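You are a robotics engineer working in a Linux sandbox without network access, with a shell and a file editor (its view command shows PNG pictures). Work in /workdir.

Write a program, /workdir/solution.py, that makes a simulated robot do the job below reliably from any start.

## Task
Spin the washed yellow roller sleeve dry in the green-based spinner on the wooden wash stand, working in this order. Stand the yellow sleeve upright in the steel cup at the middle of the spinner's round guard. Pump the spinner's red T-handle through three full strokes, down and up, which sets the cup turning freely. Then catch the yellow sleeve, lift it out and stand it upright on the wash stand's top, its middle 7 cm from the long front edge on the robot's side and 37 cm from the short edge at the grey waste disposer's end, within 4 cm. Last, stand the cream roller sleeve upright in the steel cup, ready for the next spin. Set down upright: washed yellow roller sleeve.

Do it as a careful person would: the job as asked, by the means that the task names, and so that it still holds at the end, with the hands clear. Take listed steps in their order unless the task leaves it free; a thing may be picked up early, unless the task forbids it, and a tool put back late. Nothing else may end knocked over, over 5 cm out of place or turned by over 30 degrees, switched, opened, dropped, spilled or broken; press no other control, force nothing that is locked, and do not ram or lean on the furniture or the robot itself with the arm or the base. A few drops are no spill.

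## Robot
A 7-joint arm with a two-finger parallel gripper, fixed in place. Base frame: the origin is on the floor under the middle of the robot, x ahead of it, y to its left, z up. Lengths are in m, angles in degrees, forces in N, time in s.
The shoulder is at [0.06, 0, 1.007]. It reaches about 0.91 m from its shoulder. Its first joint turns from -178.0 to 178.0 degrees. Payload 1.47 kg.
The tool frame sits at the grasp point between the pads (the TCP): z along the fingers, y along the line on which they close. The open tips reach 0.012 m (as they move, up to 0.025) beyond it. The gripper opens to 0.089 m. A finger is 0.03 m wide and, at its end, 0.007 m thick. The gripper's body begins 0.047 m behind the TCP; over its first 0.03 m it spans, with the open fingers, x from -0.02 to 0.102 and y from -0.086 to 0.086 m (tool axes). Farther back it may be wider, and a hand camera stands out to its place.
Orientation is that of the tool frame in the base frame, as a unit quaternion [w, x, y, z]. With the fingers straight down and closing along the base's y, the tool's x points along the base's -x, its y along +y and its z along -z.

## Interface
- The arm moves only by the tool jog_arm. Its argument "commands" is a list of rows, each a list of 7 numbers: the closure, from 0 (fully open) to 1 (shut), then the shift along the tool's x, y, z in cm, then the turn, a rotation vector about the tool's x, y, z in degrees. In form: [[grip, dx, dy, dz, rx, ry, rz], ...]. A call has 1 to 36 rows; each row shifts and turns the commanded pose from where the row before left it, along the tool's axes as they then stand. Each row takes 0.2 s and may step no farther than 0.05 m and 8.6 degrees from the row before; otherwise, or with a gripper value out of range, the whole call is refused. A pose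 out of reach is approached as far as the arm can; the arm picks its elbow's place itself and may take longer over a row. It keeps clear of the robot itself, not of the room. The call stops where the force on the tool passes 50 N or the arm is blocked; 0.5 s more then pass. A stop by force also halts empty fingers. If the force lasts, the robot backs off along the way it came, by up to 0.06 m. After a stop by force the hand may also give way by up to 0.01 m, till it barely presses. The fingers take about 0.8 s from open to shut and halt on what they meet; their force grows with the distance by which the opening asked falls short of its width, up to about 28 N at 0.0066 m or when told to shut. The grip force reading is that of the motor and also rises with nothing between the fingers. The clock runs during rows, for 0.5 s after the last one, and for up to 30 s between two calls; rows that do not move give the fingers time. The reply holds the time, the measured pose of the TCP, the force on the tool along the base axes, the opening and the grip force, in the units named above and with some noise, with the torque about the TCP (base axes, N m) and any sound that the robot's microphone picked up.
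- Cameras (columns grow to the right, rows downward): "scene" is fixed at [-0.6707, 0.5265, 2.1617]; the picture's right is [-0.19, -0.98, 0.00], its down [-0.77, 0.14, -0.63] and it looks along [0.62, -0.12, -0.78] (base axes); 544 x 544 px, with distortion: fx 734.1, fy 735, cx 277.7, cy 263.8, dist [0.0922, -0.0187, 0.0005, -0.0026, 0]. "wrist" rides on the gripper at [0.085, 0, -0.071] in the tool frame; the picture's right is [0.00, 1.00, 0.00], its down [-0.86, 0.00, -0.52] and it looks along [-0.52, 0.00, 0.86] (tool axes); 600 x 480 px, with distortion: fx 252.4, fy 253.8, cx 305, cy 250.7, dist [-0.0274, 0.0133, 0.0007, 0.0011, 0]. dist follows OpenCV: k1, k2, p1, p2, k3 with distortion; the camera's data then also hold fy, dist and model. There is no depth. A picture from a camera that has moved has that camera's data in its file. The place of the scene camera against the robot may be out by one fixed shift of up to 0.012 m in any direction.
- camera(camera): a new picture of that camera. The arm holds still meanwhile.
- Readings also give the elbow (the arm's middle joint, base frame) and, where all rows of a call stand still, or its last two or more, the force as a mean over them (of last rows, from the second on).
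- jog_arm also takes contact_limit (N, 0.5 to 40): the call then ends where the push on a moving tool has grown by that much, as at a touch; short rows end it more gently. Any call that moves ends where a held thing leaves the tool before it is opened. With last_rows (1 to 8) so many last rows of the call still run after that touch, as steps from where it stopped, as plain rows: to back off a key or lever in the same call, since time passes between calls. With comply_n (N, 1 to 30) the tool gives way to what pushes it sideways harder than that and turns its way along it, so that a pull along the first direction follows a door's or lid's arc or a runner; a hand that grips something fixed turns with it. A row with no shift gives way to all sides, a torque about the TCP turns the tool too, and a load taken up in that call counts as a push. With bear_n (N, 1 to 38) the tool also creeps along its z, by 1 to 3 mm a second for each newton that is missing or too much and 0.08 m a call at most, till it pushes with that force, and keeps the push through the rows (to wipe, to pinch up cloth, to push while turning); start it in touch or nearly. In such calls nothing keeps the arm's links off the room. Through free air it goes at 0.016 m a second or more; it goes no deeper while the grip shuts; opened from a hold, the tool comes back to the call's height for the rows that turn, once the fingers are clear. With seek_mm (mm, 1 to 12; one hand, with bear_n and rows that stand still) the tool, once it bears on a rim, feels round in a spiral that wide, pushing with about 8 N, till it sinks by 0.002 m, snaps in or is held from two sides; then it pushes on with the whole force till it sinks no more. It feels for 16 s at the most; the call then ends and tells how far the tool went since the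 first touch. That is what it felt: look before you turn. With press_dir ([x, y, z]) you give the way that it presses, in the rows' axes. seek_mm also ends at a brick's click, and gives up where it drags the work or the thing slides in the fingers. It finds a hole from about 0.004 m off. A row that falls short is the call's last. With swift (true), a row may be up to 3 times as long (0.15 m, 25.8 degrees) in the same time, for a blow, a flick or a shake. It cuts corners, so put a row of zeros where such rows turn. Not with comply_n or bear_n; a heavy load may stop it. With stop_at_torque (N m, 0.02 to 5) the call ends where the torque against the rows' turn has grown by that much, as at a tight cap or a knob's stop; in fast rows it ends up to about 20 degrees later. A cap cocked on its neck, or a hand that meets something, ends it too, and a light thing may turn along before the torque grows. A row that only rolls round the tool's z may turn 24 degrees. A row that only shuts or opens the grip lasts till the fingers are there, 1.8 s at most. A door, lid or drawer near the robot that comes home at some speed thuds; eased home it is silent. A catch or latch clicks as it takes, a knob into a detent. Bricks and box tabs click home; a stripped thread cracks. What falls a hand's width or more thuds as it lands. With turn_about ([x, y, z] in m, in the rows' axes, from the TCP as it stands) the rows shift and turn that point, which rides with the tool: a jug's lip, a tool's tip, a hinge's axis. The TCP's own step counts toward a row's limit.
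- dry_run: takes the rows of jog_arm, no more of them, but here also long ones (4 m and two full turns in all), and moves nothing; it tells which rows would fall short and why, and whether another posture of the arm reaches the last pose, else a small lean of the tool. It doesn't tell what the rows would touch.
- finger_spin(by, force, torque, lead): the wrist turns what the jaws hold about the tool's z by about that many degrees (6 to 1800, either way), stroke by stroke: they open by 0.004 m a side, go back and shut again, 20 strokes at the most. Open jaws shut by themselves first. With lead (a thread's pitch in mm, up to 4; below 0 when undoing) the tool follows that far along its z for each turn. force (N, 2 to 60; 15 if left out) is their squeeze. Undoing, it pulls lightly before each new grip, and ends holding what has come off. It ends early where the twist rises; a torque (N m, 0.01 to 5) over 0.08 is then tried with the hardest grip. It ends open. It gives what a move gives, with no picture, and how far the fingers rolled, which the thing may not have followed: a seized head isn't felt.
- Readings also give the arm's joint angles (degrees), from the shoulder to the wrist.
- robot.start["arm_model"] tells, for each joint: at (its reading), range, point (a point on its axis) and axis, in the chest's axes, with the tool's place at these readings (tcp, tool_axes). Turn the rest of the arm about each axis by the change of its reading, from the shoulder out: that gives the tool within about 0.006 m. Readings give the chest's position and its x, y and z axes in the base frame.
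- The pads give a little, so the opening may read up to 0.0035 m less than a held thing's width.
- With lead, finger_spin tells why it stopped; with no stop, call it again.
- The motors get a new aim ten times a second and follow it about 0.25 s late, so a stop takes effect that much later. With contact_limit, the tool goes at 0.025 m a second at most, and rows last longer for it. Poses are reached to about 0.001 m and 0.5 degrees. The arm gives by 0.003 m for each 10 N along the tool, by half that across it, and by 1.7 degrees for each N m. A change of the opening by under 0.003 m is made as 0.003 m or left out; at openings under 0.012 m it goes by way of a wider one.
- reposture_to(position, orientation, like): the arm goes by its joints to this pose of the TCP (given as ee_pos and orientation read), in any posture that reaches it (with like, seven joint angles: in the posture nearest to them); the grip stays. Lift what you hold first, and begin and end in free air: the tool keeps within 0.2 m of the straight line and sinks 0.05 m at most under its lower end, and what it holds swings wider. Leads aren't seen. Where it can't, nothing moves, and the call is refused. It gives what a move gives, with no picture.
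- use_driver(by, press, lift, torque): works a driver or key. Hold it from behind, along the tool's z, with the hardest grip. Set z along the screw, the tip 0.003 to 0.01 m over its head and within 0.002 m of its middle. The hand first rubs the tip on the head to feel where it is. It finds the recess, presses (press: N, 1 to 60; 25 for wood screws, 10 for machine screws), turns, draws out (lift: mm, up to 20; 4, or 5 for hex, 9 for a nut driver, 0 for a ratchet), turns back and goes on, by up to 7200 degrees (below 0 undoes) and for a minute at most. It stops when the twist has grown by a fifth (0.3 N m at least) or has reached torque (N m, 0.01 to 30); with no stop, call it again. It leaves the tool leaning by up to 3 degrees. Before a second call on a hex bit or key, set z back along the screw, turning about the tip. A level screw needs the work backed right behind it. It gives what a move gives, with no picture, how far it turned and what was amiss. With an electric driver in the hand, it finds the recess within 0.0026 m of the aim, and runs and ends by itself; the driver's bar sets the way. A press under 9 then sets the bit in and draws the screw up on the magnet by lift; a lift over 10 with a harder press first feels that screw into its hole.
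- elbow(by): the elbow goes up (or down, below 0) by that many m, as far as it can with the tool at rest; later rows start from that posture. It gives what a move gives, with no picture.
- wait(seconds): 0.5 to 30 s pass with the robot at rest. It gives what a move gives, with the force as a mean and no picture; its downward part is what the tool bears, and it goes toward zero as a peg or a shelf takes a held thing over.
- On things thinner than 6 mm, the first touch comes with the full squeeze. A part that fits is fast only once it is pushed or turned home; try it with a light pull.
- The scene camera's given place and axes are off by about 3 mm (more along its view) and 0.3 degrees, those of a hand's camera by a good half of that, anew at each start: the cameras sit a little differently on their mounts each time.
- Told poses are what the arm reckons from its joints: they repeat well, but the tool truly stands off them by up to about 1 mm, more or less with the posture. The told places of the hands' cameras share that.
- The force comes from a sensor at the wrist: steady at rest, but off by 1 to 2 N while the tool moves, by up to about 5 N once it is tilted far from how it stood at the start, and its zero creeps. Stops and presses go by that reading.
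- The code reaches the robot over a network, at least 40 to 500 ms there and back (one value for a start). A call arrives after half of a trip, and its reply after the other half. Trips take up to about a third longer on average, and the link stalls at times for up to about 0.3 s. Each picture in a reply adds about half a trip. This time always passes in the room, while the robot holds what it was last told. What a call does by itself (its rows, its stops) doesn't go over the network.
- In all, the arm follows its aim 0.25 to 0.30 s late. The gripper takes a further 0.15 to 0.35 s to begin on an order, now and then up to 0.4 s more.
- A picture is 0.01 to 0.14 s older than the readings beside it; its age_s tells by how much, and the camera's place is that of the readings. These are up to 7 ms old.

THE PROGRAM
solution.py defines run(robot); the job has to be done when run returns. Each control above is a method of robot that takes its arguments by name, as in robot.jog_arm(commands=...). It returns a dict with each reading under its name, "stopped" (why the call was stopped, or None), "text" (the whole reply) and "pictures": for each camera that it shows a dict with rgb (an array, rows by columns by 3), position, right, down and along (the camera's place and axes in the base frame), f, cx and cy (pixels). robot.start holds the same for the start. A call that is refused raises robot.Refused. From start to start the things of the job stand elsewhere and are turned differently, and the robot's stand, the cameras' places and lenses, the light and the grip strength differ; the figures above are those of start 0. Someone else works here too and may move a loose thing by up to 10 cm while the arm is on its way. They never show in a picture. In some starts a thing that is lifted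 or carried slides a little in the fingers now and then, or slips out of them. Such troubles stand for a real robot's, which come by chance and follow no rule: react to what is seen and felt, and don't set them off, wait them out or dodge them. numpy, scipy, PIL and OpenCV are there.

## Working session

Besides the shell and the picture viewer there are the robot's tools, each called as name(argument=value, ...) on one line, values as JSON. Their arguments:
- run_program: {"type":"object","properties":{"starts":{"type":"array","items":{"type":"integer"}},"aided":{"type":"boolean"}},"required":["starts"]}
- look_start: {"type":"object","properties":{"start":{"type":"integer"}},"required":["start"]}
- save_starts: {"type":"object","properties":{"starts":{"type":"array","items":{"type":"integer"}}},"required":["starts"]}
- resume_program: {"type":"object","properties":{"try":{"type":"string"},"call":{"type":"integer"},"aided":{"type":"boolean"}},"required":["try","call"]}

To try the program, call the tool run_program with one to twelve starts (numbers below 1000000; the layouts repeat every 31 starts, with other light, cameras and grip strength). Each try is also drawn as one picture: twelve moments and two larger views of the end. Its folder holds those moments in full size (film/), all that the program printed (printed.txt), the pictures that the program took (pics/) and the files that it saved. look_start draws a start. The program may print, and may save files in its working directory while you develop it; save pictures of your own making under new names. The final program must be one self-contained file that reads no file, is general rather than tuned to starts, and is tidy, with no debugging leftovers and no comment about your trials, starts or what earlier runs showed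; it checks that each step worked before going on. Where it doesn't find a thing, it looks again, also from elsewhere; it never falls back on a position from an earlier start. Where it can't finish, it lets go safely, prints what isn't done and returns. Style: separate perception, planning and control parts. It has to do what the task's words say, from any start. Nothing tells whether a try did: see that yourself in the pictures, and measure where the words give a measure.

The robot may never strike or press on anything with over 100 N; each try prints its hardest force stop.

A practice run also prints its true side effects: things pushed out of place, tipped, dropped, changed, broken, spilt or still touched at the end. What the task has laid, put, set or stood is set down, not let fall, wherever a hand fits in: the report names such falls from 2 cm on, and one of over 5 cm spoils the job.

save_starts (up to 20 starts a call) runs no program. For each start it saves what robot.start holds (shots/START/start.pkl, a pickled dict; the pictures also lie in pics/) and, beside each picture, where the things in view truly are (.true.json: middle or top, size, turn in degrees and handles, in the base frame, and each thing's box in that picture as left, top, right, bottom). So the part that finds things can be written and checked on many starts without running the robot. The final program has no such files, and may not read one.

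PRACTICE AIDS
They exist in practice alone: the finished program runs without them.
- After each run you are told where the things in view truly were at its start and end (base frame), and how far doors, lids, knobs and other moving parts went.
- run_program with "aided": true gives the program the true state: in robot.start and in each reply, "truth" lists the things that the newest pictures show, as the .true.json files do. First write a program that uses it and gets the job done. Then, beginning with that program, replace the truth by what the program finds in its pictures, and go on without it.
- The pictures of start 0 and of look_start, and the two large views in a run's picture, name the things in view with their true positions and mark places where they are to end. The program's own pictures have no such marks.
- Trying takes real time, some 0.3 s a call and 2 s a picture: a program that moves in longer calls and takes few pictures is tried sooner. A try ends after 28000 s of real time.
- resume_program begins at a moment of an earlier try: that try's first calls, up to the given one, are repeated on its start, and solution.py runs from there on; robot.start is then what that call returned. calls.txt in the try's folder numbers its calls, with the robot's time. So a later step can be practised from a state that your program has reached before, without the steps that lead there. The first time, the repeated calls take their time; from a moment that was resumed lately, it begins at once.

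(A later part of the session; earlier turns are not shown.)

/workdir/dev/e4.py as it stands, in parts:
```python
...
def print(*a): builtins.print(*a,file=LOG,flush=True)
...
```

View /workdir/runs/039_start198/film.png

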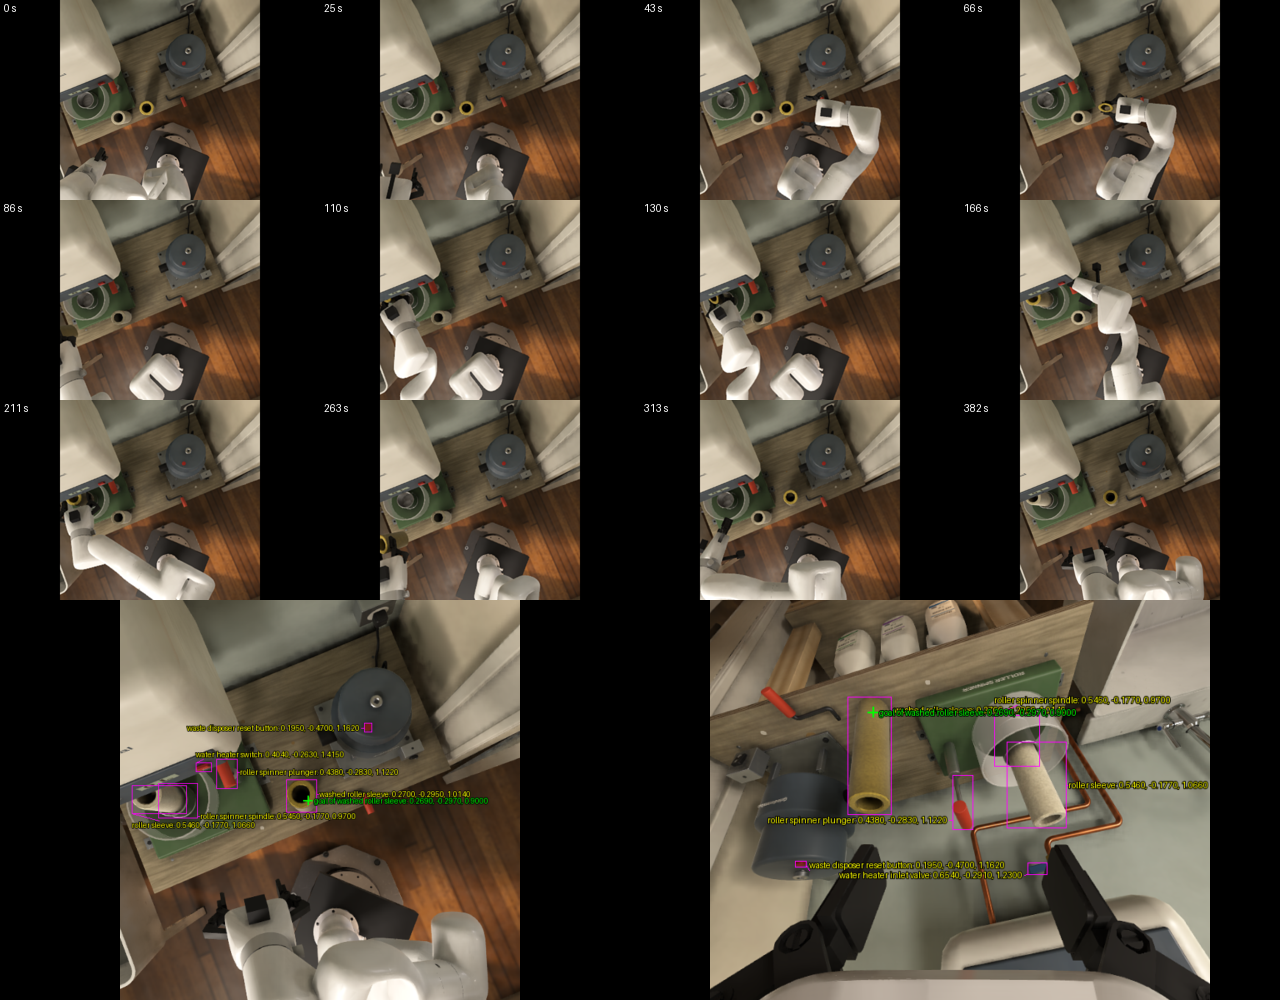

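```bash
cd /workdir && awk '{printf "%s:%s%s ", $1,$2,substr($4,1,1)}' runs/039_start199/calls.txt; echo; ls runs/039_start199/pics | tr '\n' ' '; cat dev/pp.py | head -40
```

```text
1:4.5j 2:5.0c 3:8.9j 4:9.3c 5:12.6j 6:13.1c 7:16.0j 8:16.4c 9:23.4j 10:23.8c 11:26.6j 12:27.0c 13:28.5j 14:30.8j 15:32.5j 16:34.3j 17:34.7c 18:35.3c 19:36.0c 20:36.5c 21:37.2c 22:39.3j 23:39.7c 24:43.3j 25:43.7c 26:47.7j 27:48.1c 28:51.7j 29:52.1c 30:55.0j 31:55.5c 32:58.1j 33:58.6c 34:60.8j 35:63.3j 36:67.5j 37:70.1j 38:72.7j 39:75.8j 40:76.2c 41:81.2j 42:84.3j 43:86.4j 44:89.1j 45:90.6j 46:92.0j 47:94.0j 48:94.5c 49:96.0j 50:99.0j 51:101.1j 52:101.5c 53:103.2j 54:106.2j 55:108.3j 56:108.7c 57:111.0j 58:113.7j 59:117.3j 60:117.7c 61:125.2j 62:125.6c 63:128.4j 64:128.8c 65:130.4j 66:132.7j 67:134.4j 68:136.1j 69:136.5c 70:137.2c 71:137.8c 72:138.4c 73:138.9c 74:141.0j 75:141.4c 76:144.4j 77:144.9c 78:147.6j 79:148.0c 80:151.1j 81:151.5c 82:155.7j 83:156.1c 84:159.6j 85:159.9c 86:163.3j 87:165.8j 88:168.2j 89:171.4j 90:171.8c 91:175.8j 92:176.3c 93:179.3j 94:179.7c 95:181.2j 96:184.0j 97:185.7j 98:187.5j 99:187.9c 100:188.6c 101:189.2c 102:189.8c 103:190.3c 104:192.4j 105:192.8c 106:196.5j 107:196.9c 108:199.9j 109:200.3c 110:203.9j 111:204.3c 112:207.2j 113:207.6c 114:210.3j 115:210.7c 116:213.0j 117:215.3j 118:216.6j 119:217.0c 120:219.2j 121:219.6c 122:221.9j 123:224.2j 124:225.6j 125:226.0c 126:228.2j 127:228.6c 128:230.9j 129:233.1j 130:234.5j 131:234.8c 132:237.1j 133:237.4c 134:239.7j 135:242.1j 136:243.4j 137:243.8c 138:246.1j 139:246.5c 140:248.8j 141:251.1j 142:252.4j 143:252.9c 144:255.6j 145:256.1c 146:258.3j 147:260.7j 148:262.0j 149:262.4c 150:264.6j 151:265.1c 152:267.3j 153:269.7j 154:271.0j 155:271.4c 156:274.1j 157:274.5c 158:276.7j 159:279.0j 160:280.3j 161:280.7c 162:283.3j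 163:283.8c 164:286.1j 165:288.4j 166:289.7j 167:290.1c 168:292.4j 169:292.8c 170:295.2j 171:297.5j 172:298.8j 173:299.2c 174:301.9j 175:302.3c 176:304.6j 177:306.8j 178:308.2j 179:308.6c 180:310.9j 181:311.3c 182:313.6j 183:315.9j 184:317.2j 185:317.6c 186:320.4j 187:320.8c 188:323.1j 189:325.6j 190:330.0j 191:332.5j 192:335.5j 193:338.6j 194:338.9c 
000_scene.json 000_scene.png 000_wrist.json 000_wrist.png 002_wrist.json 002_wrist.png 005_wrist.json 005_wrist.png 007_wrist.json 007_wrist.png 010_wrist.json 010_wrist.png 013_wrist.json 013_wrist.png 015_wrist.json 015_wrist.png 022_wrist.json 022_wrist.png 023_wrist.json 023_wrist.png 024_wrist.json 024_wrist.png 025_wrist.json 025_wrist.png 026_wrist.json 026_wrist.png 029_wrist.json 029_wrist.png 031_wrist.json 031_wrist.png 034_wrist.json 034_wrist.png 036_wrist.json 036_wrist.png 039_wrist.json 039_wrist.png 041_wrist.json 041_wrist.png 051_wrist.json 051_wrist.png 062_wrist.json 062_wrist.png 067_wrist.json 067_wrist.png 072_wrist.json 072_wrist.png 077_wrist.json 077_wrist.png 080_wrist.json 080_wrist.png 082_wrist.json 082_wrist.png 088_wrist.json 088_wrist.png 089_wrist.json 089_wrist.png 090_wrist.json 090_wrist.png 091_wrist.json 091_wrist.png 092_wrist.json 092_wrist.png 095_wrist.json 095_wrist.png 097_wrist.json 097_wrist.png 099_wrist.json 099_wrist.png 102_wrist.json 102_wrist.png 104_wrist.json 104_wrist.png 107_wrist.json 107_wrist.png 113_wrist.json 113_wrist.png 115_wrist.json 115_wrist.png 118_wrist.json 118_wrist.png 123_wrist.json 123_wrist.png 124_wrist.json 124_wrist.png 125_wrist.json 125_wrist.png 127_wrist.json 127_wrist.png 128_wrist.json 128_wrist.png 130_wrist.json 130_wrist.png 132_wrist.json 132_wrist.png 135_wrist.json 135_wrist.png 137_wrist.json 137_wrist.png 139_wrist.json 139_wrist.png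 141_wrist.json 141_wrist.png 146_wrist.json 146_wrist.png 148_wrist.json 148_wrist.png 153_wrist.json 153_wrist.png 155_wrist.json 155_wrist.png 160_wrist.json 160_wrist.png 162_wrist.json 162_wrist.png 166_wrist.json 166_wrist.png 168_wrist.json 168_wrist.png 173_wrist.json 173_wrist.png 175_wrist.json 175_wrist.png 180_wrist.json 180_wrist.png 182_wrist.json 182_wrist.png 186_wrist.json 186_wrist.png 188_wrist.json 188_wrist.png 193_wrist.json 193_wrist.png 195_wrist.json 195_wrist.png 199_wrist.json 199_wrist.png 202_wrist.json 202_wrist.png 206_wrist.json 206_wrist.png 208_wrist.json 208_wrist.png 213_wrist.json 213_wrist.png 215_wrist.json 215_wrist.png 219_wrist.json 219_wrist.png 221_wrist.json 221_wrist.png 229_wrist.json 229_wrist.png from pbase import *
R=Run(sys.argv[1]);ims=[]
for n in map(int,sys.argv[2].split(',')):
    p=R.pic(n);im=p.rgb[:,:,::-1].astype(np.uint8).copy();r=p.rec
    if r['held'] is not None and n<len(R.rec) and R.rec[n]['held'] is not None and len(sys.argv)>5:
        S=R.rec[n]['held'][1]
        for z in (0,.05,.1,.15):
            px,v=p.project(carry(S,arc([0,0,z],.03,np.pi,2*np.pi,12)),r['mount'])
            for q in px[v]: cv2.circle(im,tuple(np.round(q*16).astype(int)),16,(255,0,255),-1,cv2.LINE_AA,4)
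    im=im[::-1,::-1].copy();cv2.putText(im,str(n),(5,22),0,0.7,(0,255,255),2);ims.append(im)
cv2.imwrite('/workdir/dev/o.png',mont(ims,int(sys.argv[4]),float(sys.argv[3])))
```

run_program(starts=[208,209,210,211,212,213,214,215,216])

```text
start 208: the program ran to its end; ended at 246 s after 150 calls; force stops 0; side effects: none; picture: runs/040_start208/film.png
truly, at the start (base frame, m): washed roller sleeve middle [0.266, 0.371, 1.014], turned 65.0 degrees; roller spinner plunger middle [0.283, 0.509, 1.122], slid to -0.0 (shut 0.0, open 0.08); wash stand top top [0.368, 0.453, 0.9], turned -45.0 degrees; roller sleeve middle [0.173, 0.417, 1.014], turned 175.0 degrees; waste disposer reset button middle [0.47, 0.265, 1.162], slid to -0.0 (shut 0.0, open 0.003); water heater switch middle [0.262, 0.475, 1.415], turned to -7.0 degrees (shut -7.0, open 7.0)
truly, at the end (base frame, m): washed roller sleeve middle [0.295, 0.337, 1.014], turned 78.0 degrees; roller spinner cup top [0.177, 0.615, 0.952], turned -59.0 degrees; roller spinner plunger middle [0.283, 0.509, 1.122], slid to -0.0 (shut 0.0, open 0.08); wash stand top top [0.368, 0.453, 0.9], turned -45.0 degrees; roller sleeve middle [0.177, 0.615, 1.066], turned -130.0 degrees; water heater switch middle [0.262, 0.475, 1.415], turned to -7.0 degrees (shut -7.0, open 7.0); waste disposer shaft middle [0.523, 0.269, 0.986], turned to 0.0 degrees (shut 0.0, open 360.0); hex crank wrench middle [0.333, 0.225, 0.907], turned -45.0 degrees; water heater thermostat middle [0.138, 0.59, 1.405], turned to 0.0 degrees (shut 0.0, open 160.0); water heater inlet valve middle [0.29, 0.724, 1.23], turned to 90.0 degrees (shut 90.0, open 0.0)
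truly, parts that move: roller spinner plunger slides from 0 (shut) to 80 (open) mm: -0 at the start, -0 to 80 on the way, -0 at the end; waste disposer reset button slides from 0 (shut) to 3 (open) mm: -0 at the start, -0 to -0 on the way, -0 at the end; water heater switch turns from -7 (shut) to 7 (open) degrees: -7 at the start, -7 to -7 on the way, -7 at the end; water heater thermostat turns from 0 (shut) to 160 (open) degrees: 0 at the start, 0 to 0 on the way, 0 at the end; roller spinner spindle turns from 0 (shut) to 360 (open) degrees: 0 at the start, 0 to 7186.6 on the way, 7185.6 at the end; water heater inlet valve turns from 90 (shut) to 0 (open) degrees: 90 at the start, 90 to 90 on the way, 90 at the end; waste disposer shaft turns from 0 (shut) to 360 (open) degrees: 0 at the start, 0 to 0 on the way, 0 at the end; waste disposer switch turns from -7 (shut) to 7 (open) degrees: -7 at the start, -7 to -7 on the way, -7 at the end
Trying again: the arm has no clear way.
Done: the yellow sleeve is spun and stands on the wash stand, the cream one stands in the cup.

start 209: the program ran to its end; ended at 212 s after 132 calls; force stops 0; side effects: none; picture: runs/040_start209/film.png
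truly, at the start (base frame, m): washed roller sleeve middle [0.561, 0.163, 1.014], turned -90.0 degrees; roller spinner cup top [0.459, 0.474, 0.952], turned -45.0 degrees; roller spinner plunger middle [0.566, 0.368, 1.122], slid to -0.0 (shut 0.0, open 0.08); wash stand top top [0.65, 0.311, 0.9], turned -45.0 degrees; roller sleeve middle [0.439, 0.301, 1.014], turned -45.0 degrees; water heater switch middle [0.545, 0.334, 1.415], turned to -7.0 degrees (shut -7.0, open 7.0); water heater thermostat middle [0.42, 0.449, 1.405], turned to 0.0 degrees (shut 0.0, open 160.0)
truly, at the end (base frame, m): washed roller sleeve middle [0.579, 0.199, 1.014], turned 60.0 degrees; roller spinner plunger middle [0.566, 0.368, 1.122], slid to -0.0 (shut 0.0, open 0.08); wash stand top top [0.65, 0.311, 0.9], turned -45.0 degrees; roller sleeve middle [0.458, 0.473, 1.066], turned -65.0 degrees; water heater switch middle [0.545, 0.334, 1.415], turned to -7.0 degrees (shut -7.0, open 7.0); water heater thermostat middle [0.42, 0.449, 1.405], turned to 0.0 degrees (shut 0.0, open 160.0); waste disposer reset button middle [0.753, 0.124, 1.162], slid to -0.0 (shut 0.0, open 0.003)
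truly, parts that move: roller spinner plunger slides from 0 (shut) to 80 (open) mm: -0 at the start, -0 to 80 on the way, -0 at the end; water heater switch turns from -7 (shut) to 7 (open) degrees: -7 at the start, -7 to -7 on the way, -7 at the end; water heater thermostat turns from 0 (shut) to 160 (open) degrees: 0 at the start, 0 to 0 on the way, 0 at the end; water heater inlet valve turns from 90 (shut) to 0 (open) degrees: 90 at the start, 90 to 90 on the way, 90 at the end; roller spinner spindle turns from 0 (shut) to 360 (open) degrees: 0 at the start, -0.2 to 6971 on the way, 6969.9 at the end; waste disposer reset button slides from 0 (shut) to 3 (open) mm: -0 at the start, -0 to -0 on the way, -0 at the end; waste disposer shaft turns from 0 (shut) to 360 (open) degrees: 0 at the start, 0 to 0 on the way, 0 at the end; waste disposer switch turns from -7 (shut) to 7 (open) degrees: -7 at the start, -7 to -7 on the way, -7 at the end
Done: the yellow sleeve is spun and stands on the wash stand, the cream one stands in the cup.

start 210: the program ran to its end; ended at 208 s after 127 calls; force stops 0; side effects: none; picture: runs/040_start210/film.png
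truly, at the start (base frame, m): washed roller sleeve middle [0.304, 0.405, 1.014], turned -16.0 degrees; roller spinner cup top [0.09, 0.56, 0.952], turned 0.0 degrees; roller spinner plunger middle [0.24, 0.56, 1.122], slid to -0.0 (shut 0.0, open 0.08); wash stand top top [0.34, 0.58, 0.9], turned 0.0 degrees; roller sleeve middle [0.186, 0.418, 1.014], turned 85.0 degrees; water heater thermostat middle [0.08, 0.515, 1.405], turned to 0.0 degrees (shut 0.0, open 160.0); water heater switch middle [0.25, 0.521, 1.415], turned to -7.0 degrees (shut -7.0, open 7.0)
truly, at the end (base frame, m): washed roller sleeve middle [0.371, 0.449, 1.014], turned 100.0 degrees; roller spinner plunger middle [0.24, 0.56, 1.122], slid to -0.0 (shut 0.0, open 0.08); wash stand top top [0.34, 0.58, 0.9], turned 0.0 degrees; roller sleeve middle [0.089, 0.561, 1.066], turned 107.0 degrees; water heater switch middle [0.25, 0.521, 1.415], turned to -7.0 degrees (shut -7.0, open 7.0); water heater thermostat middle [0.08, 0.515, 1.405], turned to 0.0 degrees (shut 0.0, open 160.0); waste disposer reset button middle [0.545, 0.52, 1.162], slid to -0.0 (shut 0.0, open 0.003); roller spinner spindle middle [0.09, 0.56, 0.97], turned to 6989.6 degrees (shut 0.0, open 360.0)
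truly, parts that move: roller spinner plunger slides from 0 (shut) to 80 (open) mm: -0 at the start, -0 to 80 on the way, -0 at the end; water heater thermostat turns from 0 (shut) to 160 (open) degrees: 0 at the start, 0 to 0 on the way, 0 at the end; water heater switch turns from -7 (shut) to 7 (open) degrees: -7 at the start, -7 to -7 on the way, -7 at the end; water heater inlet valve turns from 90 (shut) to 0 (open) degrees: 90 at the start, 90 to 90 on the way, 90 at the end; roller spinner spindle turns from 0 (shut) to 360 (open) degrees: 0 at the start, 0 to 6990.7 on the way, 6989.6 at the end; waste disposer reset button slides from 0 (shut) to 3 (open) mm: -0 at the start, -0 to -0 on the way, -0 at the end; waste disposer shaft turns from 0 (shut) to 360 (open) degrees: 0 at the start, 0 to 0 on the way, 0 at the end; waste disposer switch turns from -7 (shut) to 7 (open) degrees: -7 at the start, -7 to -7 on the way, -7 at the end
Done: the yellow sleeve is spun and stands on the wash stand, the cream one stands in the cup.

start 211: the program ran to its end; ended at 236 s after 159 calls; force stops 0; side effects: none; picture: runs/040_start211/film.png
truly, at the start (base frame, m): washed roller sleeve middle [0.517, -0.112, 1.014], turned -53.0 degrees; roller spinner cup top [0.66, 0.16, 0.952], turned -90.0 degrees; roller spinner plunger middle [0.66, 0.01, 1.122], slid to -0.0 (shut 0.0, open 0.08); wash stand top top [0.68, -0.09, 0.9], turned -90.0 degrees; roller sleeve middle [0.512, 0.076, 1.014], turned 0.0 degrees; water heater switch middle [0.621, 0.0, 1.415], turned to -7.0 degrees (shut -7.0, open 7.0); waste disposer reset button middle [0.62, -0.295, 1.162], slid to -0.0 (shut 0.0, open 0.003)
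truly, at the end (base frame, m): washed roller sleeve middle [0.549, -0.119, 1.014], turned 1.0 degrees; roller spinner plunger middle [0.66, 0.01, 1.122], slid to -0.0 (shut 0.0, open 0.08); wash stand top top [0.68, -0.09, 0.9], turned -90.0 degrees; roller sleeve middle [0.659, 0.16, 1.066], turned -47.0 degrees; water heater switch middle [0.621, 0.0, 1.415], turned to -7.0 degrees (shut -7.0, open 7.0); waste disposer reset button middle [0.62, -0.295, 1.162], slid to -0.0 (shut 0.0, open 0.003); water heater thermostat middle [0.615, 0.17, 1.405], turned to 0.0 degrees (shut 0.0, open 160.0)
truly, parts that move: roller spinner plunger slides from 0 (shut) to 80 (open) mm: -0 at the start, -0 to 80 on the way, -0 at the end; water heater switch turns from -7 (shut) to 7 (open) degrees: -7 at the start, -7 to -7 on the way, -7 at the end; waste disposer reset button slides from 0 (shut) to 3 (open) mm: -0 at the start, -0 to -0 on the way, -0 at the end; water heater thermostat turns from 0 (shut) to 160 (open) degrees: 0 at the start, 0 to 0 on the way, 0 at the end; waste disposer shaft turns from 0 (shut) to 360 (open) degrees: 0 at the start, 0 to 0 on the way, 0 at the end; roller spinner spindle turns from 0 (shut) to 360 (open) degrees: 0 at the start, 0 to 7241.7 on the way, 7240.9 at the end; water heater inlet valve turns from 90 (shut) to 0 (open) degrees: 90 at the start, 90 to 90 on the way, 90 at the end; waste disposer switch turns from -7 (shut) to 7 (open) degrees: -7 at the start, -7 to -7 on the way, -7 at the end
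Done: the yellow sleeve is spun and stands on the wash stand, the cream one stands in the cup.

start 212: the program ran to its end; ended at 199 s after 136 calls; force stops 0; side effects: none; picture: runs/040_start212/film.png
truly, at the start (base frame, m): washed roller sleeve middle [0.554, 0.231, 1.014], turned -176.0 degrees; roller spinner cup top [0.459, 0.474, 0.952], turned -45.0 degrees; roller spinner plunger middle [0.566, 0.368, 1.122], slid to -0.0 (shut 0.0, open 0.08); wash stand top top [0.65, 0.311, 0.9], turned -45.0 degrees; roller sleeve middle [0.455, 0.279, 1.014], turned -10.0 degrees; water heater thermostat middle [0.42, 0.449, 1.405], turned to 0.0 degrees (shut 0.0, open 160.0); water heater switch middle [0.545, 0.334, 1.415], turned to -7.0 degrees (shut -7.0, open 7.0)
truly, at the end (base frame, m): washed roller sleeve middle [0.583, 0.2, 1.014], turned -176.0 degrees; roller spinner plunger middle [0.566, 0.368, 1.122], slid to -0.0 (shut 0.0, open 0.08); wash stand top top [0.65, 0.311, 0.9], turned -45.0 degrees; roller sleeve middle [0.46, 0.473, 1.066], turned -15.0 degrees; water heater thermostat middle [0.42, 0.449, 1.405], turned to 0.0 degrees (shut 0.0, open 160.0); water heater switch middle [0.545, 0.334, 1.415], turned to -7.0 degrees (shut -7.0, open 7.0); roller spinner spindle middle [0.459, 0.474, 0.97], turned to 7232.8 degrees (shut 0.0, open 360.0)
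truly, parts that move: roller spinner plunger slides from 0 (shut) to 80 (open) mm: -0 at the start, -0 to 80 on the way, -0 at the end; water heater thermostat turns from 0 (shut) to 160 (open) degrees: 0 at the start, 0 to 0 on the way, 0 at the end; water heater switch turns from -7 (shut) to 7 (open) degrees: -7 at the start, -7 to -7 on the way, -7 at the end; roller spinner spindle turns from 0 (shut) to 360 (open) degrees: 0 at the start, 0 to 7232.8 on the way, 7232.8 at the end; waste disposer reset button slides from 0 (shut) to 3 (open) mm: -0 at the start, -0 to -0 on the way, -0 at the end; waste disposer shaft turns from 0 (shut) to 360 (open) degrees: 0 at the start, 0 to 0 on the way, 0 at the end; waste disposer switch turns from -7 (shut) to 7 (open) degrees: -7 at the start, -7 to -7 on the way, -7 at the end; water heater inlet valve turns from 90 (shut) to 0 (open) degrees: 90 at the start, 90 to 90 on the way, 90 at the end
Done: the yellow sleeve is spun and stands on the wash stand, the cream one stands in the cup.

start 213: the program ran to its end; ended at 218 s after 139 calls; force stops 0; side effects: none; picture: runs/040_start213/film.png
truly, at the start (base frame, m): washed roller sleeve middle [0.343, 0.344, 1.014], turned 115.0 degrees; roller spinner cup top [0.247, 0.615, 0.952], turned -45.0 degrees; roller spinner plunger middle [0.353, 0.509, 1.122], slid to -0.0 (shut 0.0, open 0.08); wash stand top top [0.438, 0.453, 0.9], turned -45.0 degrees; roller sleeve middle [0.168, 0.496, 1.014], turned 7.0 degrees; water heater switch middle [0.333, 0.475, 1.415], turned to -7.0 degrees (shut -7.0, open 7.0); water heater thermostat middle [0.208, 0.59, 1.405], turned to 0.0 degrees (shut 0.0, open 160.0); waste disposer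 reset button middle [0.541, 0.265, 1.162], slid to -0.0 (shut 0.0, open 0.003)
truly, at the end (base frame, m): washed roller sleeve middle [0.364, 0.33, 1.014], turned -9.0 degrees; roller spinner plunger middle [0.353, 0.509, 1.122], slid to -0.0 (shut 0.0, open 0.08); wash stand top top [0.438, 0.453, 0.9], turned -45.0 degrees; roller sleeve middle [0.246, 0.615, 1.066], turned -3.0 degrees; water heater switch middle [0.333, 0.475, 1.415], turned to -7.0 degrees (shut -7.0, open 7.0); water heater thermostat middle [0.208, 0.59, 1.405], turned to 0.0 degrees (shut 0.0, open 160.0); waste disposer reset button middle [0.541, 0.265, 1.162], slid to -0.0 (shut 0.0, open 0.003)
truly, parts that move: roller spinner plunger slides from 0 (shut) to 80 (open) mm: -0 at the start, -0 to 80 on the way, -0 at the end; water heater switch turns from -7 (shut) to 7 (open) degrees: -7 at the start, -7 to -7 on the way, -7 at the end; water heater thermostat turns from 0 (shut) to 160 (open) degrees: 0 at the start, 0 to 0 on the way, 0 at the end; waste disposer reset button slides from 0 (shut) to 3 (open) mm: -0 at the start, -0 to -0 on the way, -0 at the end; water heater inlet valve turns from 90 (shut) to 0 (open) degrees: 90 at the start, 90 to 90 on the way, 90 at the end; roller spinner spindle turns from 0 (shut) to 360 (open) degrees: 0 at the start, 0 to 7104.4 on the way, 7101.2 at the end; waste disposer shaft turns from 0 (shut) to 360 (open) degrees: 0 at the start, 0 to 0 on the way, 0 at the end; waste disposer switch turns from -7 (shut) to 7 (open) degrees: -7 at the start, -7 to -7 on the way, -7 at the end
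Done: the yellow sleeve is spun and stands on the wash stand, the cream one stands in the cup.

start 214: the program ran to its end; ended at 222 s after 141 calls; force stops 0; side effects: none; picture: runs/040_start214/film.png
truly, at the start (base frame, m): washed roller sleeve middle [0.569, -0.18, 1.014], turned 65.0 degrees; roller spinner plunger middle [0.71, -0.04, 1.122], slid to -0.0 (shut 0.0, open 0.08); wash stand top top [0.73, -0.14, 0.9], turned -90.0 degrees; roller sleeve middle [0.556, -0.039, 1.014], turned -70.0 degrees; water heater thermostat middle [0.665, 0.12, 1.405], turned to 0.0 degrees (shut 0.0, open 160.0); water heater switch middle [0.671, -0.05, 1.415], turned to -7.0 degrees (shut -7.0, open 7.0)
truly, at the end (base frame, m): washed roller sleeve middle [0.599, -0.17, 1.014], turned 124.0 degrees; roller spinner cup top [0.71, 0.11, 0.952], turned -38.0 degrees; roller spinner plunger middle [0.71, -0.04, 1.122], slid to -0.0 (shut 0.0, open 0.08); wash stand top top [0.73, -0.14, 0.9], turned -90.0 degrees; roller sleeve middle [0.71, 0.109, 1.066], turned -83.0 degrees; water heater switch middle [0.671, -0.05, 1.415], turned to -7.0 degrees (shut -7.0, open 7.0); water heater thermostat middle [0.665, 0.12, 1.405], turned to 0.0 degrees (shut 0.0, open 160.0); water heater inlet valve middle [0.868, 0.107, 1.23], turned to 90.0 degrees (shut 90.0, open 0.0)
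truly, parts that move: roller spinner plunger slides from 0 (shut) to 80 (open) mm: -0 at the start, -0 to 80 on the way, -0 at the end; water heater thermostat turns from 0 (shut) to 160 (open) degrees: 0 at the start, 0 to 0 on the way, 0 at the end; water heater switch turns from -7 (shut) to 7 (open) degrees: -7 at the start, -7 to -7 on the way, -7 at the end; water heater inlet valve turns from 90 (shut) to 0 (open) degrees: 90 at the start, 90 to 90 on the way, 90 at the end; roller spinner spindle turns from 0 (shut) to 360 (open) degrees: 0 at the start, -0.3 to 7612.8 on the way, 7612 at the end; waste disposer reset button slides from 0 (shut) to 3 (open) mm: -0 at the start, -0 to -0 on the way, -0 at the end; waste disposer shaft turns from 0 (shut) to 360 (open) degrees: 0 at the start, 0 to 0 on the way, 0 at the end; waste disposer switch turns from -7 (shut) to 7 (open) degrees: -7 at the start, -7 to -7 on the way, -7 at the end
Done: the yellow sleeve is spun and stands on the wash stand, the cream one stands in the cup.

start 215: the program ran to its end; ended at 246 s after 131 calls; force stops 0; side effects: none; picture: runs/040_start215/film.png
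truly, at the start (base frame, m): washed roller sleeve middle [0.315, 0.208, 1.014], turned 116.0 degrees; roller spinner cup top [0.389, 0.332, 0.952], turned -45.0 degrees; roller spinner plunger middle [0.495, 0.226, 1.122], slid to -0.0 (shut 0.0, open 0.08); wash stand top top [0.58, 0.17, 0.9], turned -45.0 degrees; roller sleeve middle [0.204, 0.326, 1.014], turned -45.0 degrees; water heater switch middle [0.475, 0.192, 1.415], turned to -7.0 degrees (shut -7.0, open 7.0); water heater thermostat middle [0.35, 0.308, 1.405], turned to 0.0 degrees (shut 0.0, open 160.0); waste disposer reset button middle [0.682, -0.017, 1.162], slid to -0.0 (shut 0.0, open 0.003)
truly, at the end (base frame, m): washed roller sleeve middle [0.51, 0.058, 1.014], turned -164.0 degrees; roller spinner plunger middle [0.495, 0.226, 1.122], slid to -0.0 (shut 0.0, open 0.08); wash stand top top [0.58, 0.17, 0.9], turned -45.0 degrees; roller sleeve middle [0.389, 0.333, 1.066], turned -52.0 degrees; water heater switch middle [0.475, 0.192, 1.415], turned to -7.0 degrees (shut -7.0, open 7.0); water heater thermostat middle [0.35, 0.308, 1.405], turned to 0.0 degrees (shut 0.0, open 160.0)
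truly, parts that move: roller spinner plunger slides from 0 (shut) to 80 (open) mm: -0 at the start, -0 to 80 on the way, -0 at the end; water heater switch turns from -7 (shut) to 7 (open) degrees: -7 at the start, -7 to -7 on the way, -7 at the end; water heater thermostat turns from 0 (shut) to 160 (open) degrees: 0 at the start, 0 to 0 on the way, 0 at the end; waste disposer reset button slides from 0 (shut) to 3 (open) mm: -0 at the start, -0 to -0 on the way, -0 at the end; water heater inlet valve turns from 90 (shut) to 0 (open) degrees: 90 at the start, 90 to 90 on the way, 90 at the end; roller spinner spindle turns from 0 (shut) to 360 (open) degrees: 0 at the start, 0 to 7365.3 on the way, 7365.2 at the end; waste disposer shaft turns from 0 (shut) to 360 (open) degrees: 0 at the start, 0 to 0 on the way, 0 at the end; waste disposer switch turns from -7 (shut) to 7 (open) degrees: -7 at the start, -7 to -7 on the way, -7 at the end
Done: the yellow sleeve is spun and stands on the wash stand, the cream one stands in the cup.

start 216: the program ran to its end; ended at 194 s after 125 calls; force stops 0; side effects: none; picture: runs/040_start216/film.png
truly, at the start (base frame, m): washed roller sleeve middle [0.388, -0.404, 1.014], turned -67.0 degrees; roller spinner plunger middle [0.438, -0.566, 1.122], slid to -0.0 (shut 0.0, open 0.08); wash stand top top [0.382, -0.651, 0.9], turned -135.0 degrees; roller sleeve middle [0.46, -0.332, 1.014], turned 100.0 degrees
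truly, at the end (base frame, m): washed roller sleeve middle [0.269, -0.579, 1.014], turned -107.0 degrees; roller spinner plunger middle [0.438, -0.566, 1.122], slid to -0.0 (shut 0.0, open 0.08); wash stand top top [0.382, -0.651, 0.9], turned -135.0 degrees; roller sleeve middle [0.544, -0.461, 1.066], turned 85.0 degrees; water heater thermostat middle [0.52, -0.421, 1.405], turned to 0.0 degrees (shut 0.0, open 160.0); water heater switch middle [0.404, -0.546, 1.415], turned to -7.0 degrees (shut -7.0, open 7.0); water heater inlet valve middle [0.653, -0.574, 1.23], turned to 90.0 degrees (shut 90.0, open 0.0); roller spinner spindle middle [0.544, -0.46, 0.97], turned to 7565.1 degrees (shut 0.0, open 360.0)
truly, parts that move: roller spinner plunger slides from 0 (shut) to 80 (open) mm: -0 at the start, -0 to 80 on the way, -0 at the end; water heater switch turns from -7 (shut) to 7 (open) degrees: -7 at the start, -7 to -7 on the way, -7 at the end; water heater thermostat turns from 0 (shut) to 160 (open) degrees: 0 at the start, 0 to 0 on the way, 0 at the end; waste disposer reset button slides from 0 (shut) to 3 (open) mm: -0 at the start, -0 to -0 on the way, -0 at the end; water heater inlet valve turns from 90 (shut) to 0 (open) degrees: 90 at the start, 90 to 90 on the way, 90 at the end; roller spinner spindle turns from 0 (shut) to 360 (open) degrees: 0 at the start, 0 to 7565.3 on the way, 7565.1 at the end; waste disposer shaft turns from 0 (shut) to 360 (open) degrees: 0 at the start, 0 to 0 on the way, 0 at the end; waste disposer switch turns from -7 (shut) to 7 (open) degrees: -7 at the start, -7 to -7 on the way, -7 at the end
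Done: the yellow sleeve is spun and stands on the wash stand, the cream one stands in the cup.
```

```bash
cd /workdir; python - <<'E'
import numpy as np, cv2
D={198:((.382,-.368),-135,(.27,-.295),(.546,-.177)),199:((.382,-.438),-135,(.268,-.365),(.541,-.248)),200:((.382,-.58),-135,(.267,-.505),(.544,-.389)),
201:((.68,-.04),-90,(.548,-.068),(.658,.21)),202:((.58,.24),-45,(.508,.127),(.39,.403)),203:((.53,.11),-90,(.399,.082),(.511,.36)),
204:((.382,-.58),-135,(.27,-.51),(.545,-.39)),205:((.68,-.14),-90,(.55,-.17),(.659,.111)),206:((.68,-.14),-90,(.546,-.172),(.66,.109)),
207:((.34,.58),0,(.369,.454),(.09,.56)),208:((.368,.453),-45,(.295,.337),(.177,.615)),209:((.65,.311),-45,(.579,.199),(.458,.473)),
210:((.34,.58),0,(.371,.449),(.089,.561)),211:((.68,-.09),-90,(.549,-.119),(.659,.16)),212:((.65,.311),-45,(.583,.2),(.46,.473)),
213:((.438,.453),-45,(.364,.33),(.246,.615)),214:((.73,-.14),-90,(.599,-.17),(.71,.109)),215:((.58,.17),-45,(.51,.058),(.389,.333)),216:((.382,-.651),-135,(.269,-.579),(.544,-.461))}
for s,(c,a,y,k) in D.items():
    a=np.radians(a);R=np.array([[np.cos(a),np.sin(a)],[-np.sin(a),np.cos(a)]])
    p=R@(np.array(y)-c);q=R@(np.array(k)-c)
    print(s,'front %.1f, end %.1f, miss %.1f cm; cream off cup %.1f mm'%((p[1]+.2)*100,(.4-p[0])*100,100*np.hypot(p[0]-.03,p[1]+.13),1000*np.hypot(q[0]+.25,q[1]+.02)))
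ims=[]
for n in (118,128,130,135,141,146,160,186,213,221,229):
    im=cv2.imread(f'runs/039_start199/pics/{n:03d}_wrist.png')[::-1,::-1].copy();cv2.putText(im,str(n),(5,22),0,.7,(0,255,255),2);ims.append(cv2.resize(im,None,fx=.66,fy=.66,interpolation=cv2.INTER_AREA))
ims.append(ims[0]*0)
cv2.imwrite('dev/o.png',np.vstack([np.hstack(ims[i:i+4]) for i in (0,4,8)]))
E
for d in runs/038_* runs/039_* runs/040_*; do echo -n "$(basename $d | cut -c10-):$(grep -c jog_arm $d/calls.txt) "; done
```

```text
198 front 6.9, end 37.2, miss 0.3 cm; cream off cup 1.4 mm
199 front 6.8, end 37.1, miss 0.2 cm; cream off cup 3.7 mm
200 front 6.6, end 37.2, miss 0.5 cm; cream off cup 0.6 mm
201 front 6.8, end 37.2, miss 0.3 cm; cream off cup 2.0 mm
202 front 6.9, end 37.1, miss 0.1 cm; cream off cup 1.0 mm
203 front 6.9, end 37.2, miss 0.2 cm; cream off cup 1.0 mm
204 front 7.1, end 37.0, miss 0.1 cm; cream off cup 1.0 mm
205 front 7.0, end 37.0, miss 0.0 cm; cream off cup 1.4 mm
206 front 6.6, end 36.8, miss 0.4 cm; cream off cup 1.0 mm
207 front 7.4, end 37.1, miss 0.4 cm; cream off cup 0.0 mm
208 front 6.6, end 37.0, miss 0.4 cm; cream off cup 0.6 mm
209 front 7.1, end 37.1, miss 0.1 cm; cream off cup 1.3 mm
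210 front 6.9, end 36.9, miss 0.1 cm; cream off cup 1.4 mm
211 front 6.9, end 37.1, miss 0.1 cm; cream off cup 1.0 mm
212 front 7.4, end 36.9, miss 0.4 cm; cream off cup 1.1 mm
213 front 6.1, end 36.5, miss 1.0 cm; cream off cup 1.3 mm
214 front 6.9, end 37.0, miss 0.1 cm; cream off cup 1.0 mm
215 front 7.1, end 37.0, miss 0.1 cm; cream off cup 0.4 mm
216 front 6.9, end 37.1, miss 0.1 cm; cream off cup 1.1 mm
186:84 187:79 188:77 189:75 190:73 191:74 192:72 193:76 194:74 195:74 196:73 197:73 198:84 199:120 200:71 201:71 202:86 203:80 204:71 205:80 206:78 207:72 208:87 209:77 210:74 211:96 212:75 213:82 214:77 215:77 216:73 
```

View /workdir/dev/o.png

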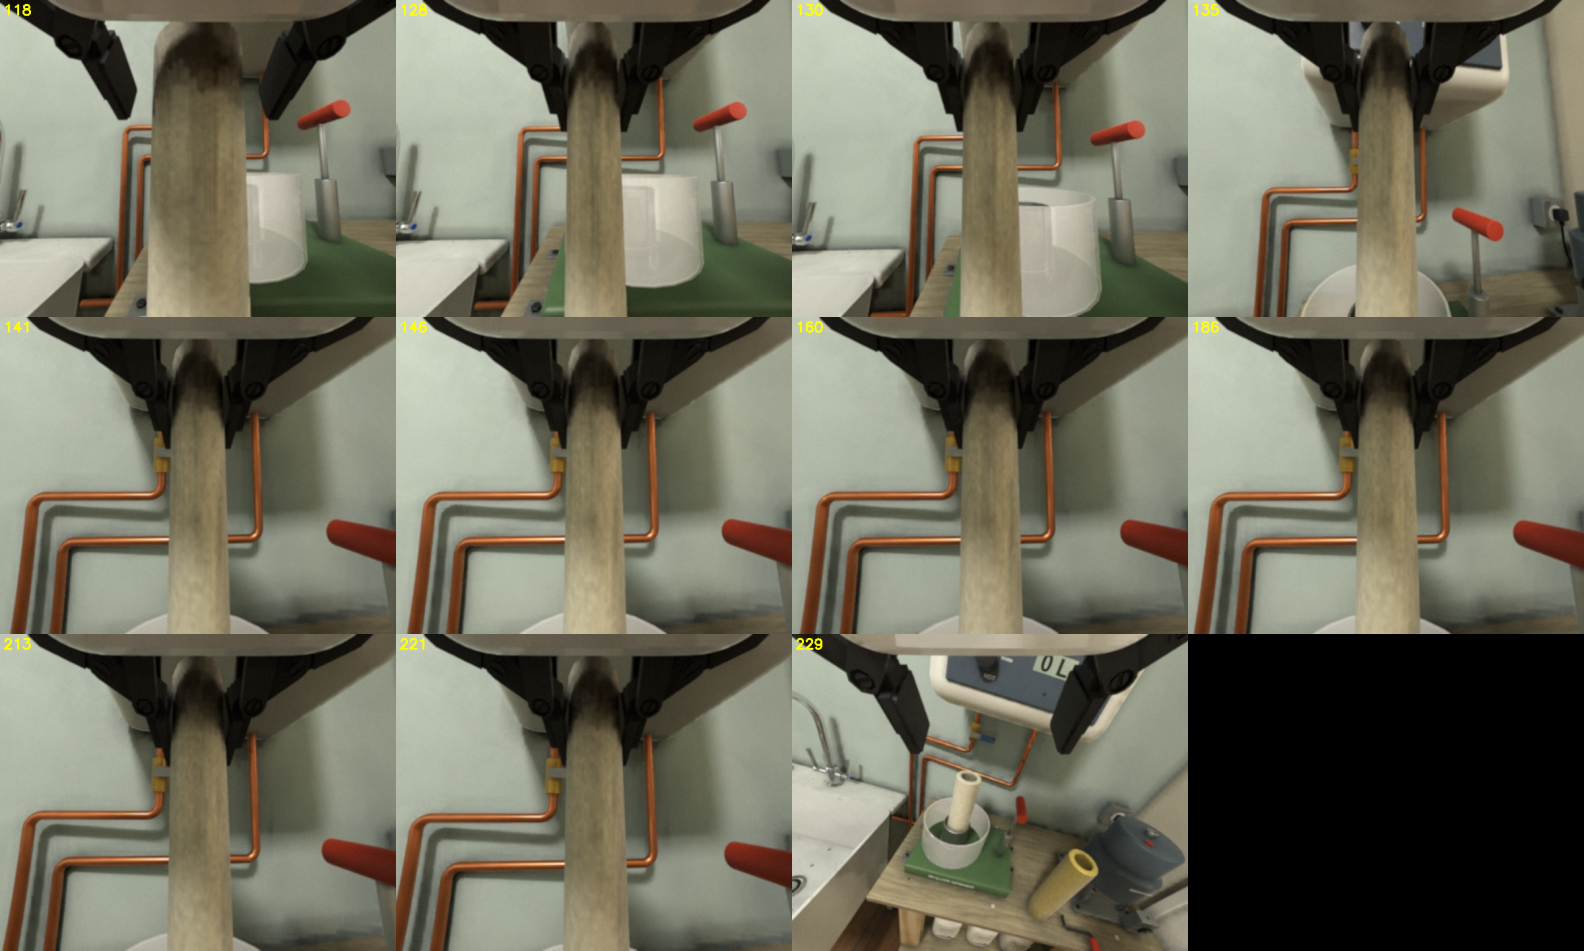

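View /workdir/runs/040_start208/film.png

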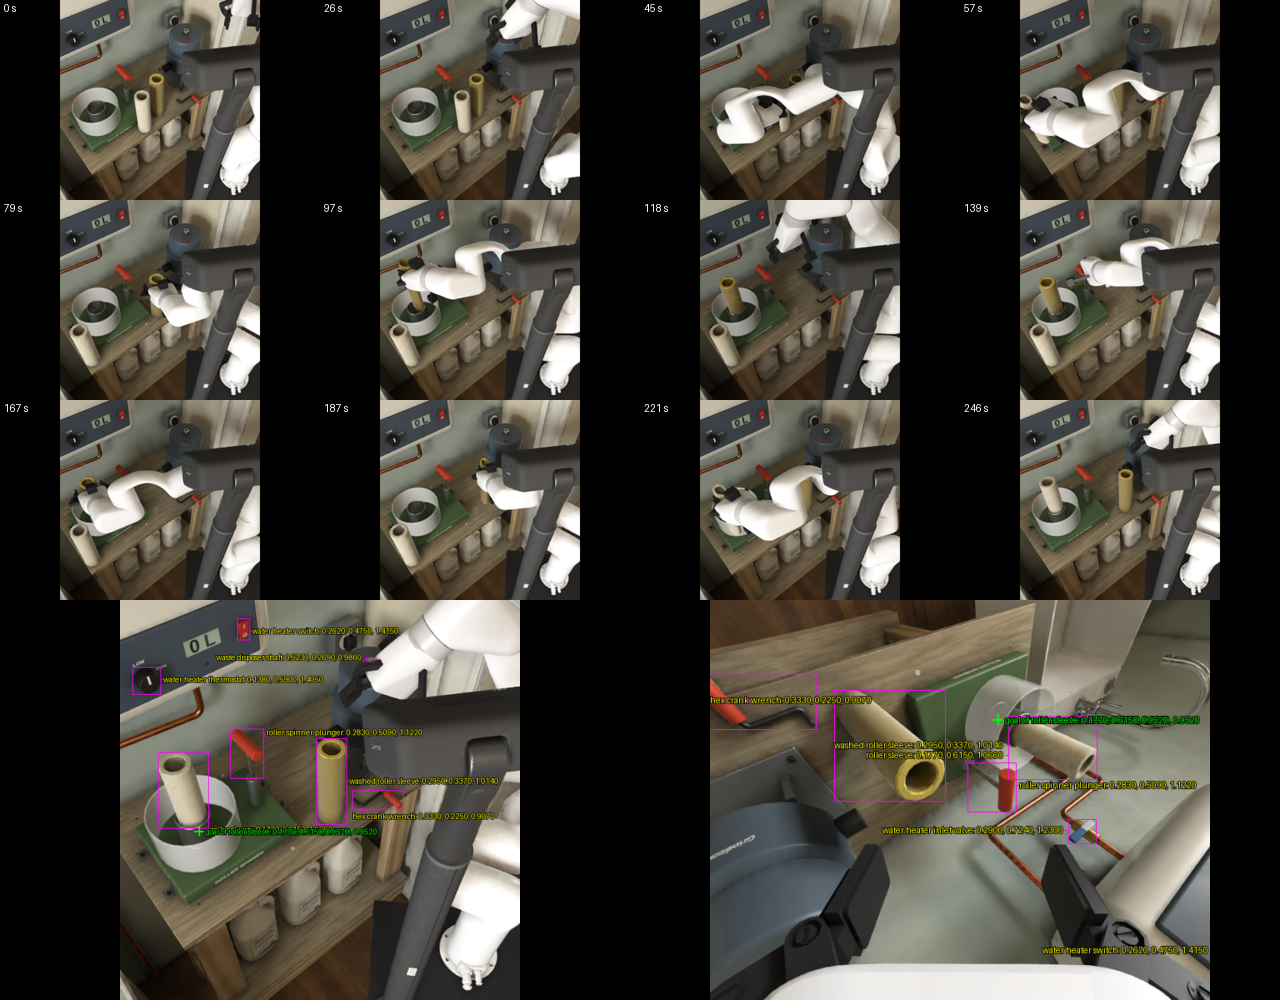

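```bash
cd /workdir && cmp solution.py runs/040_start216/solution.py && cmp solution.py runs/038_start186/solution.py && echo same-as-tested; grep -n "^import\|^from" solution.py; grep -nE "open\(|truth|pickle|imwrite|\.save|sleep" solution.py; grep -n "print(" solution.py; cat runs/03[89]_*/printed.txt runs/040_*/printed.txt | sort | uniq -c
```

```text
same-as-tested
7:from contextlib import suppress
8:from typing import NamedTuple, Optional
10:import cv2
11:import numpy as np
12:from scipy.ndimage import gaussian_filter1d
13:from scipy.spatial.transform import Rotation
1363:                print(f"Trying again: {trouble}.")
1417:                print(f"Looking again: {trouble}.")
1453:            print(f"Stopped, as {trouble}. Not done: {'; '.join(words for words, _ in tasks[number:])}.")
1455:    print("Done: the yellow sleeve is spun and stands on the wash stand, the cream one stands in the cup.")
     31 Done: the yellow sleeve is spun and stands on the wash stand, the cream one stands in the cup.
      1 Trying again: the arm has no clear way.
```

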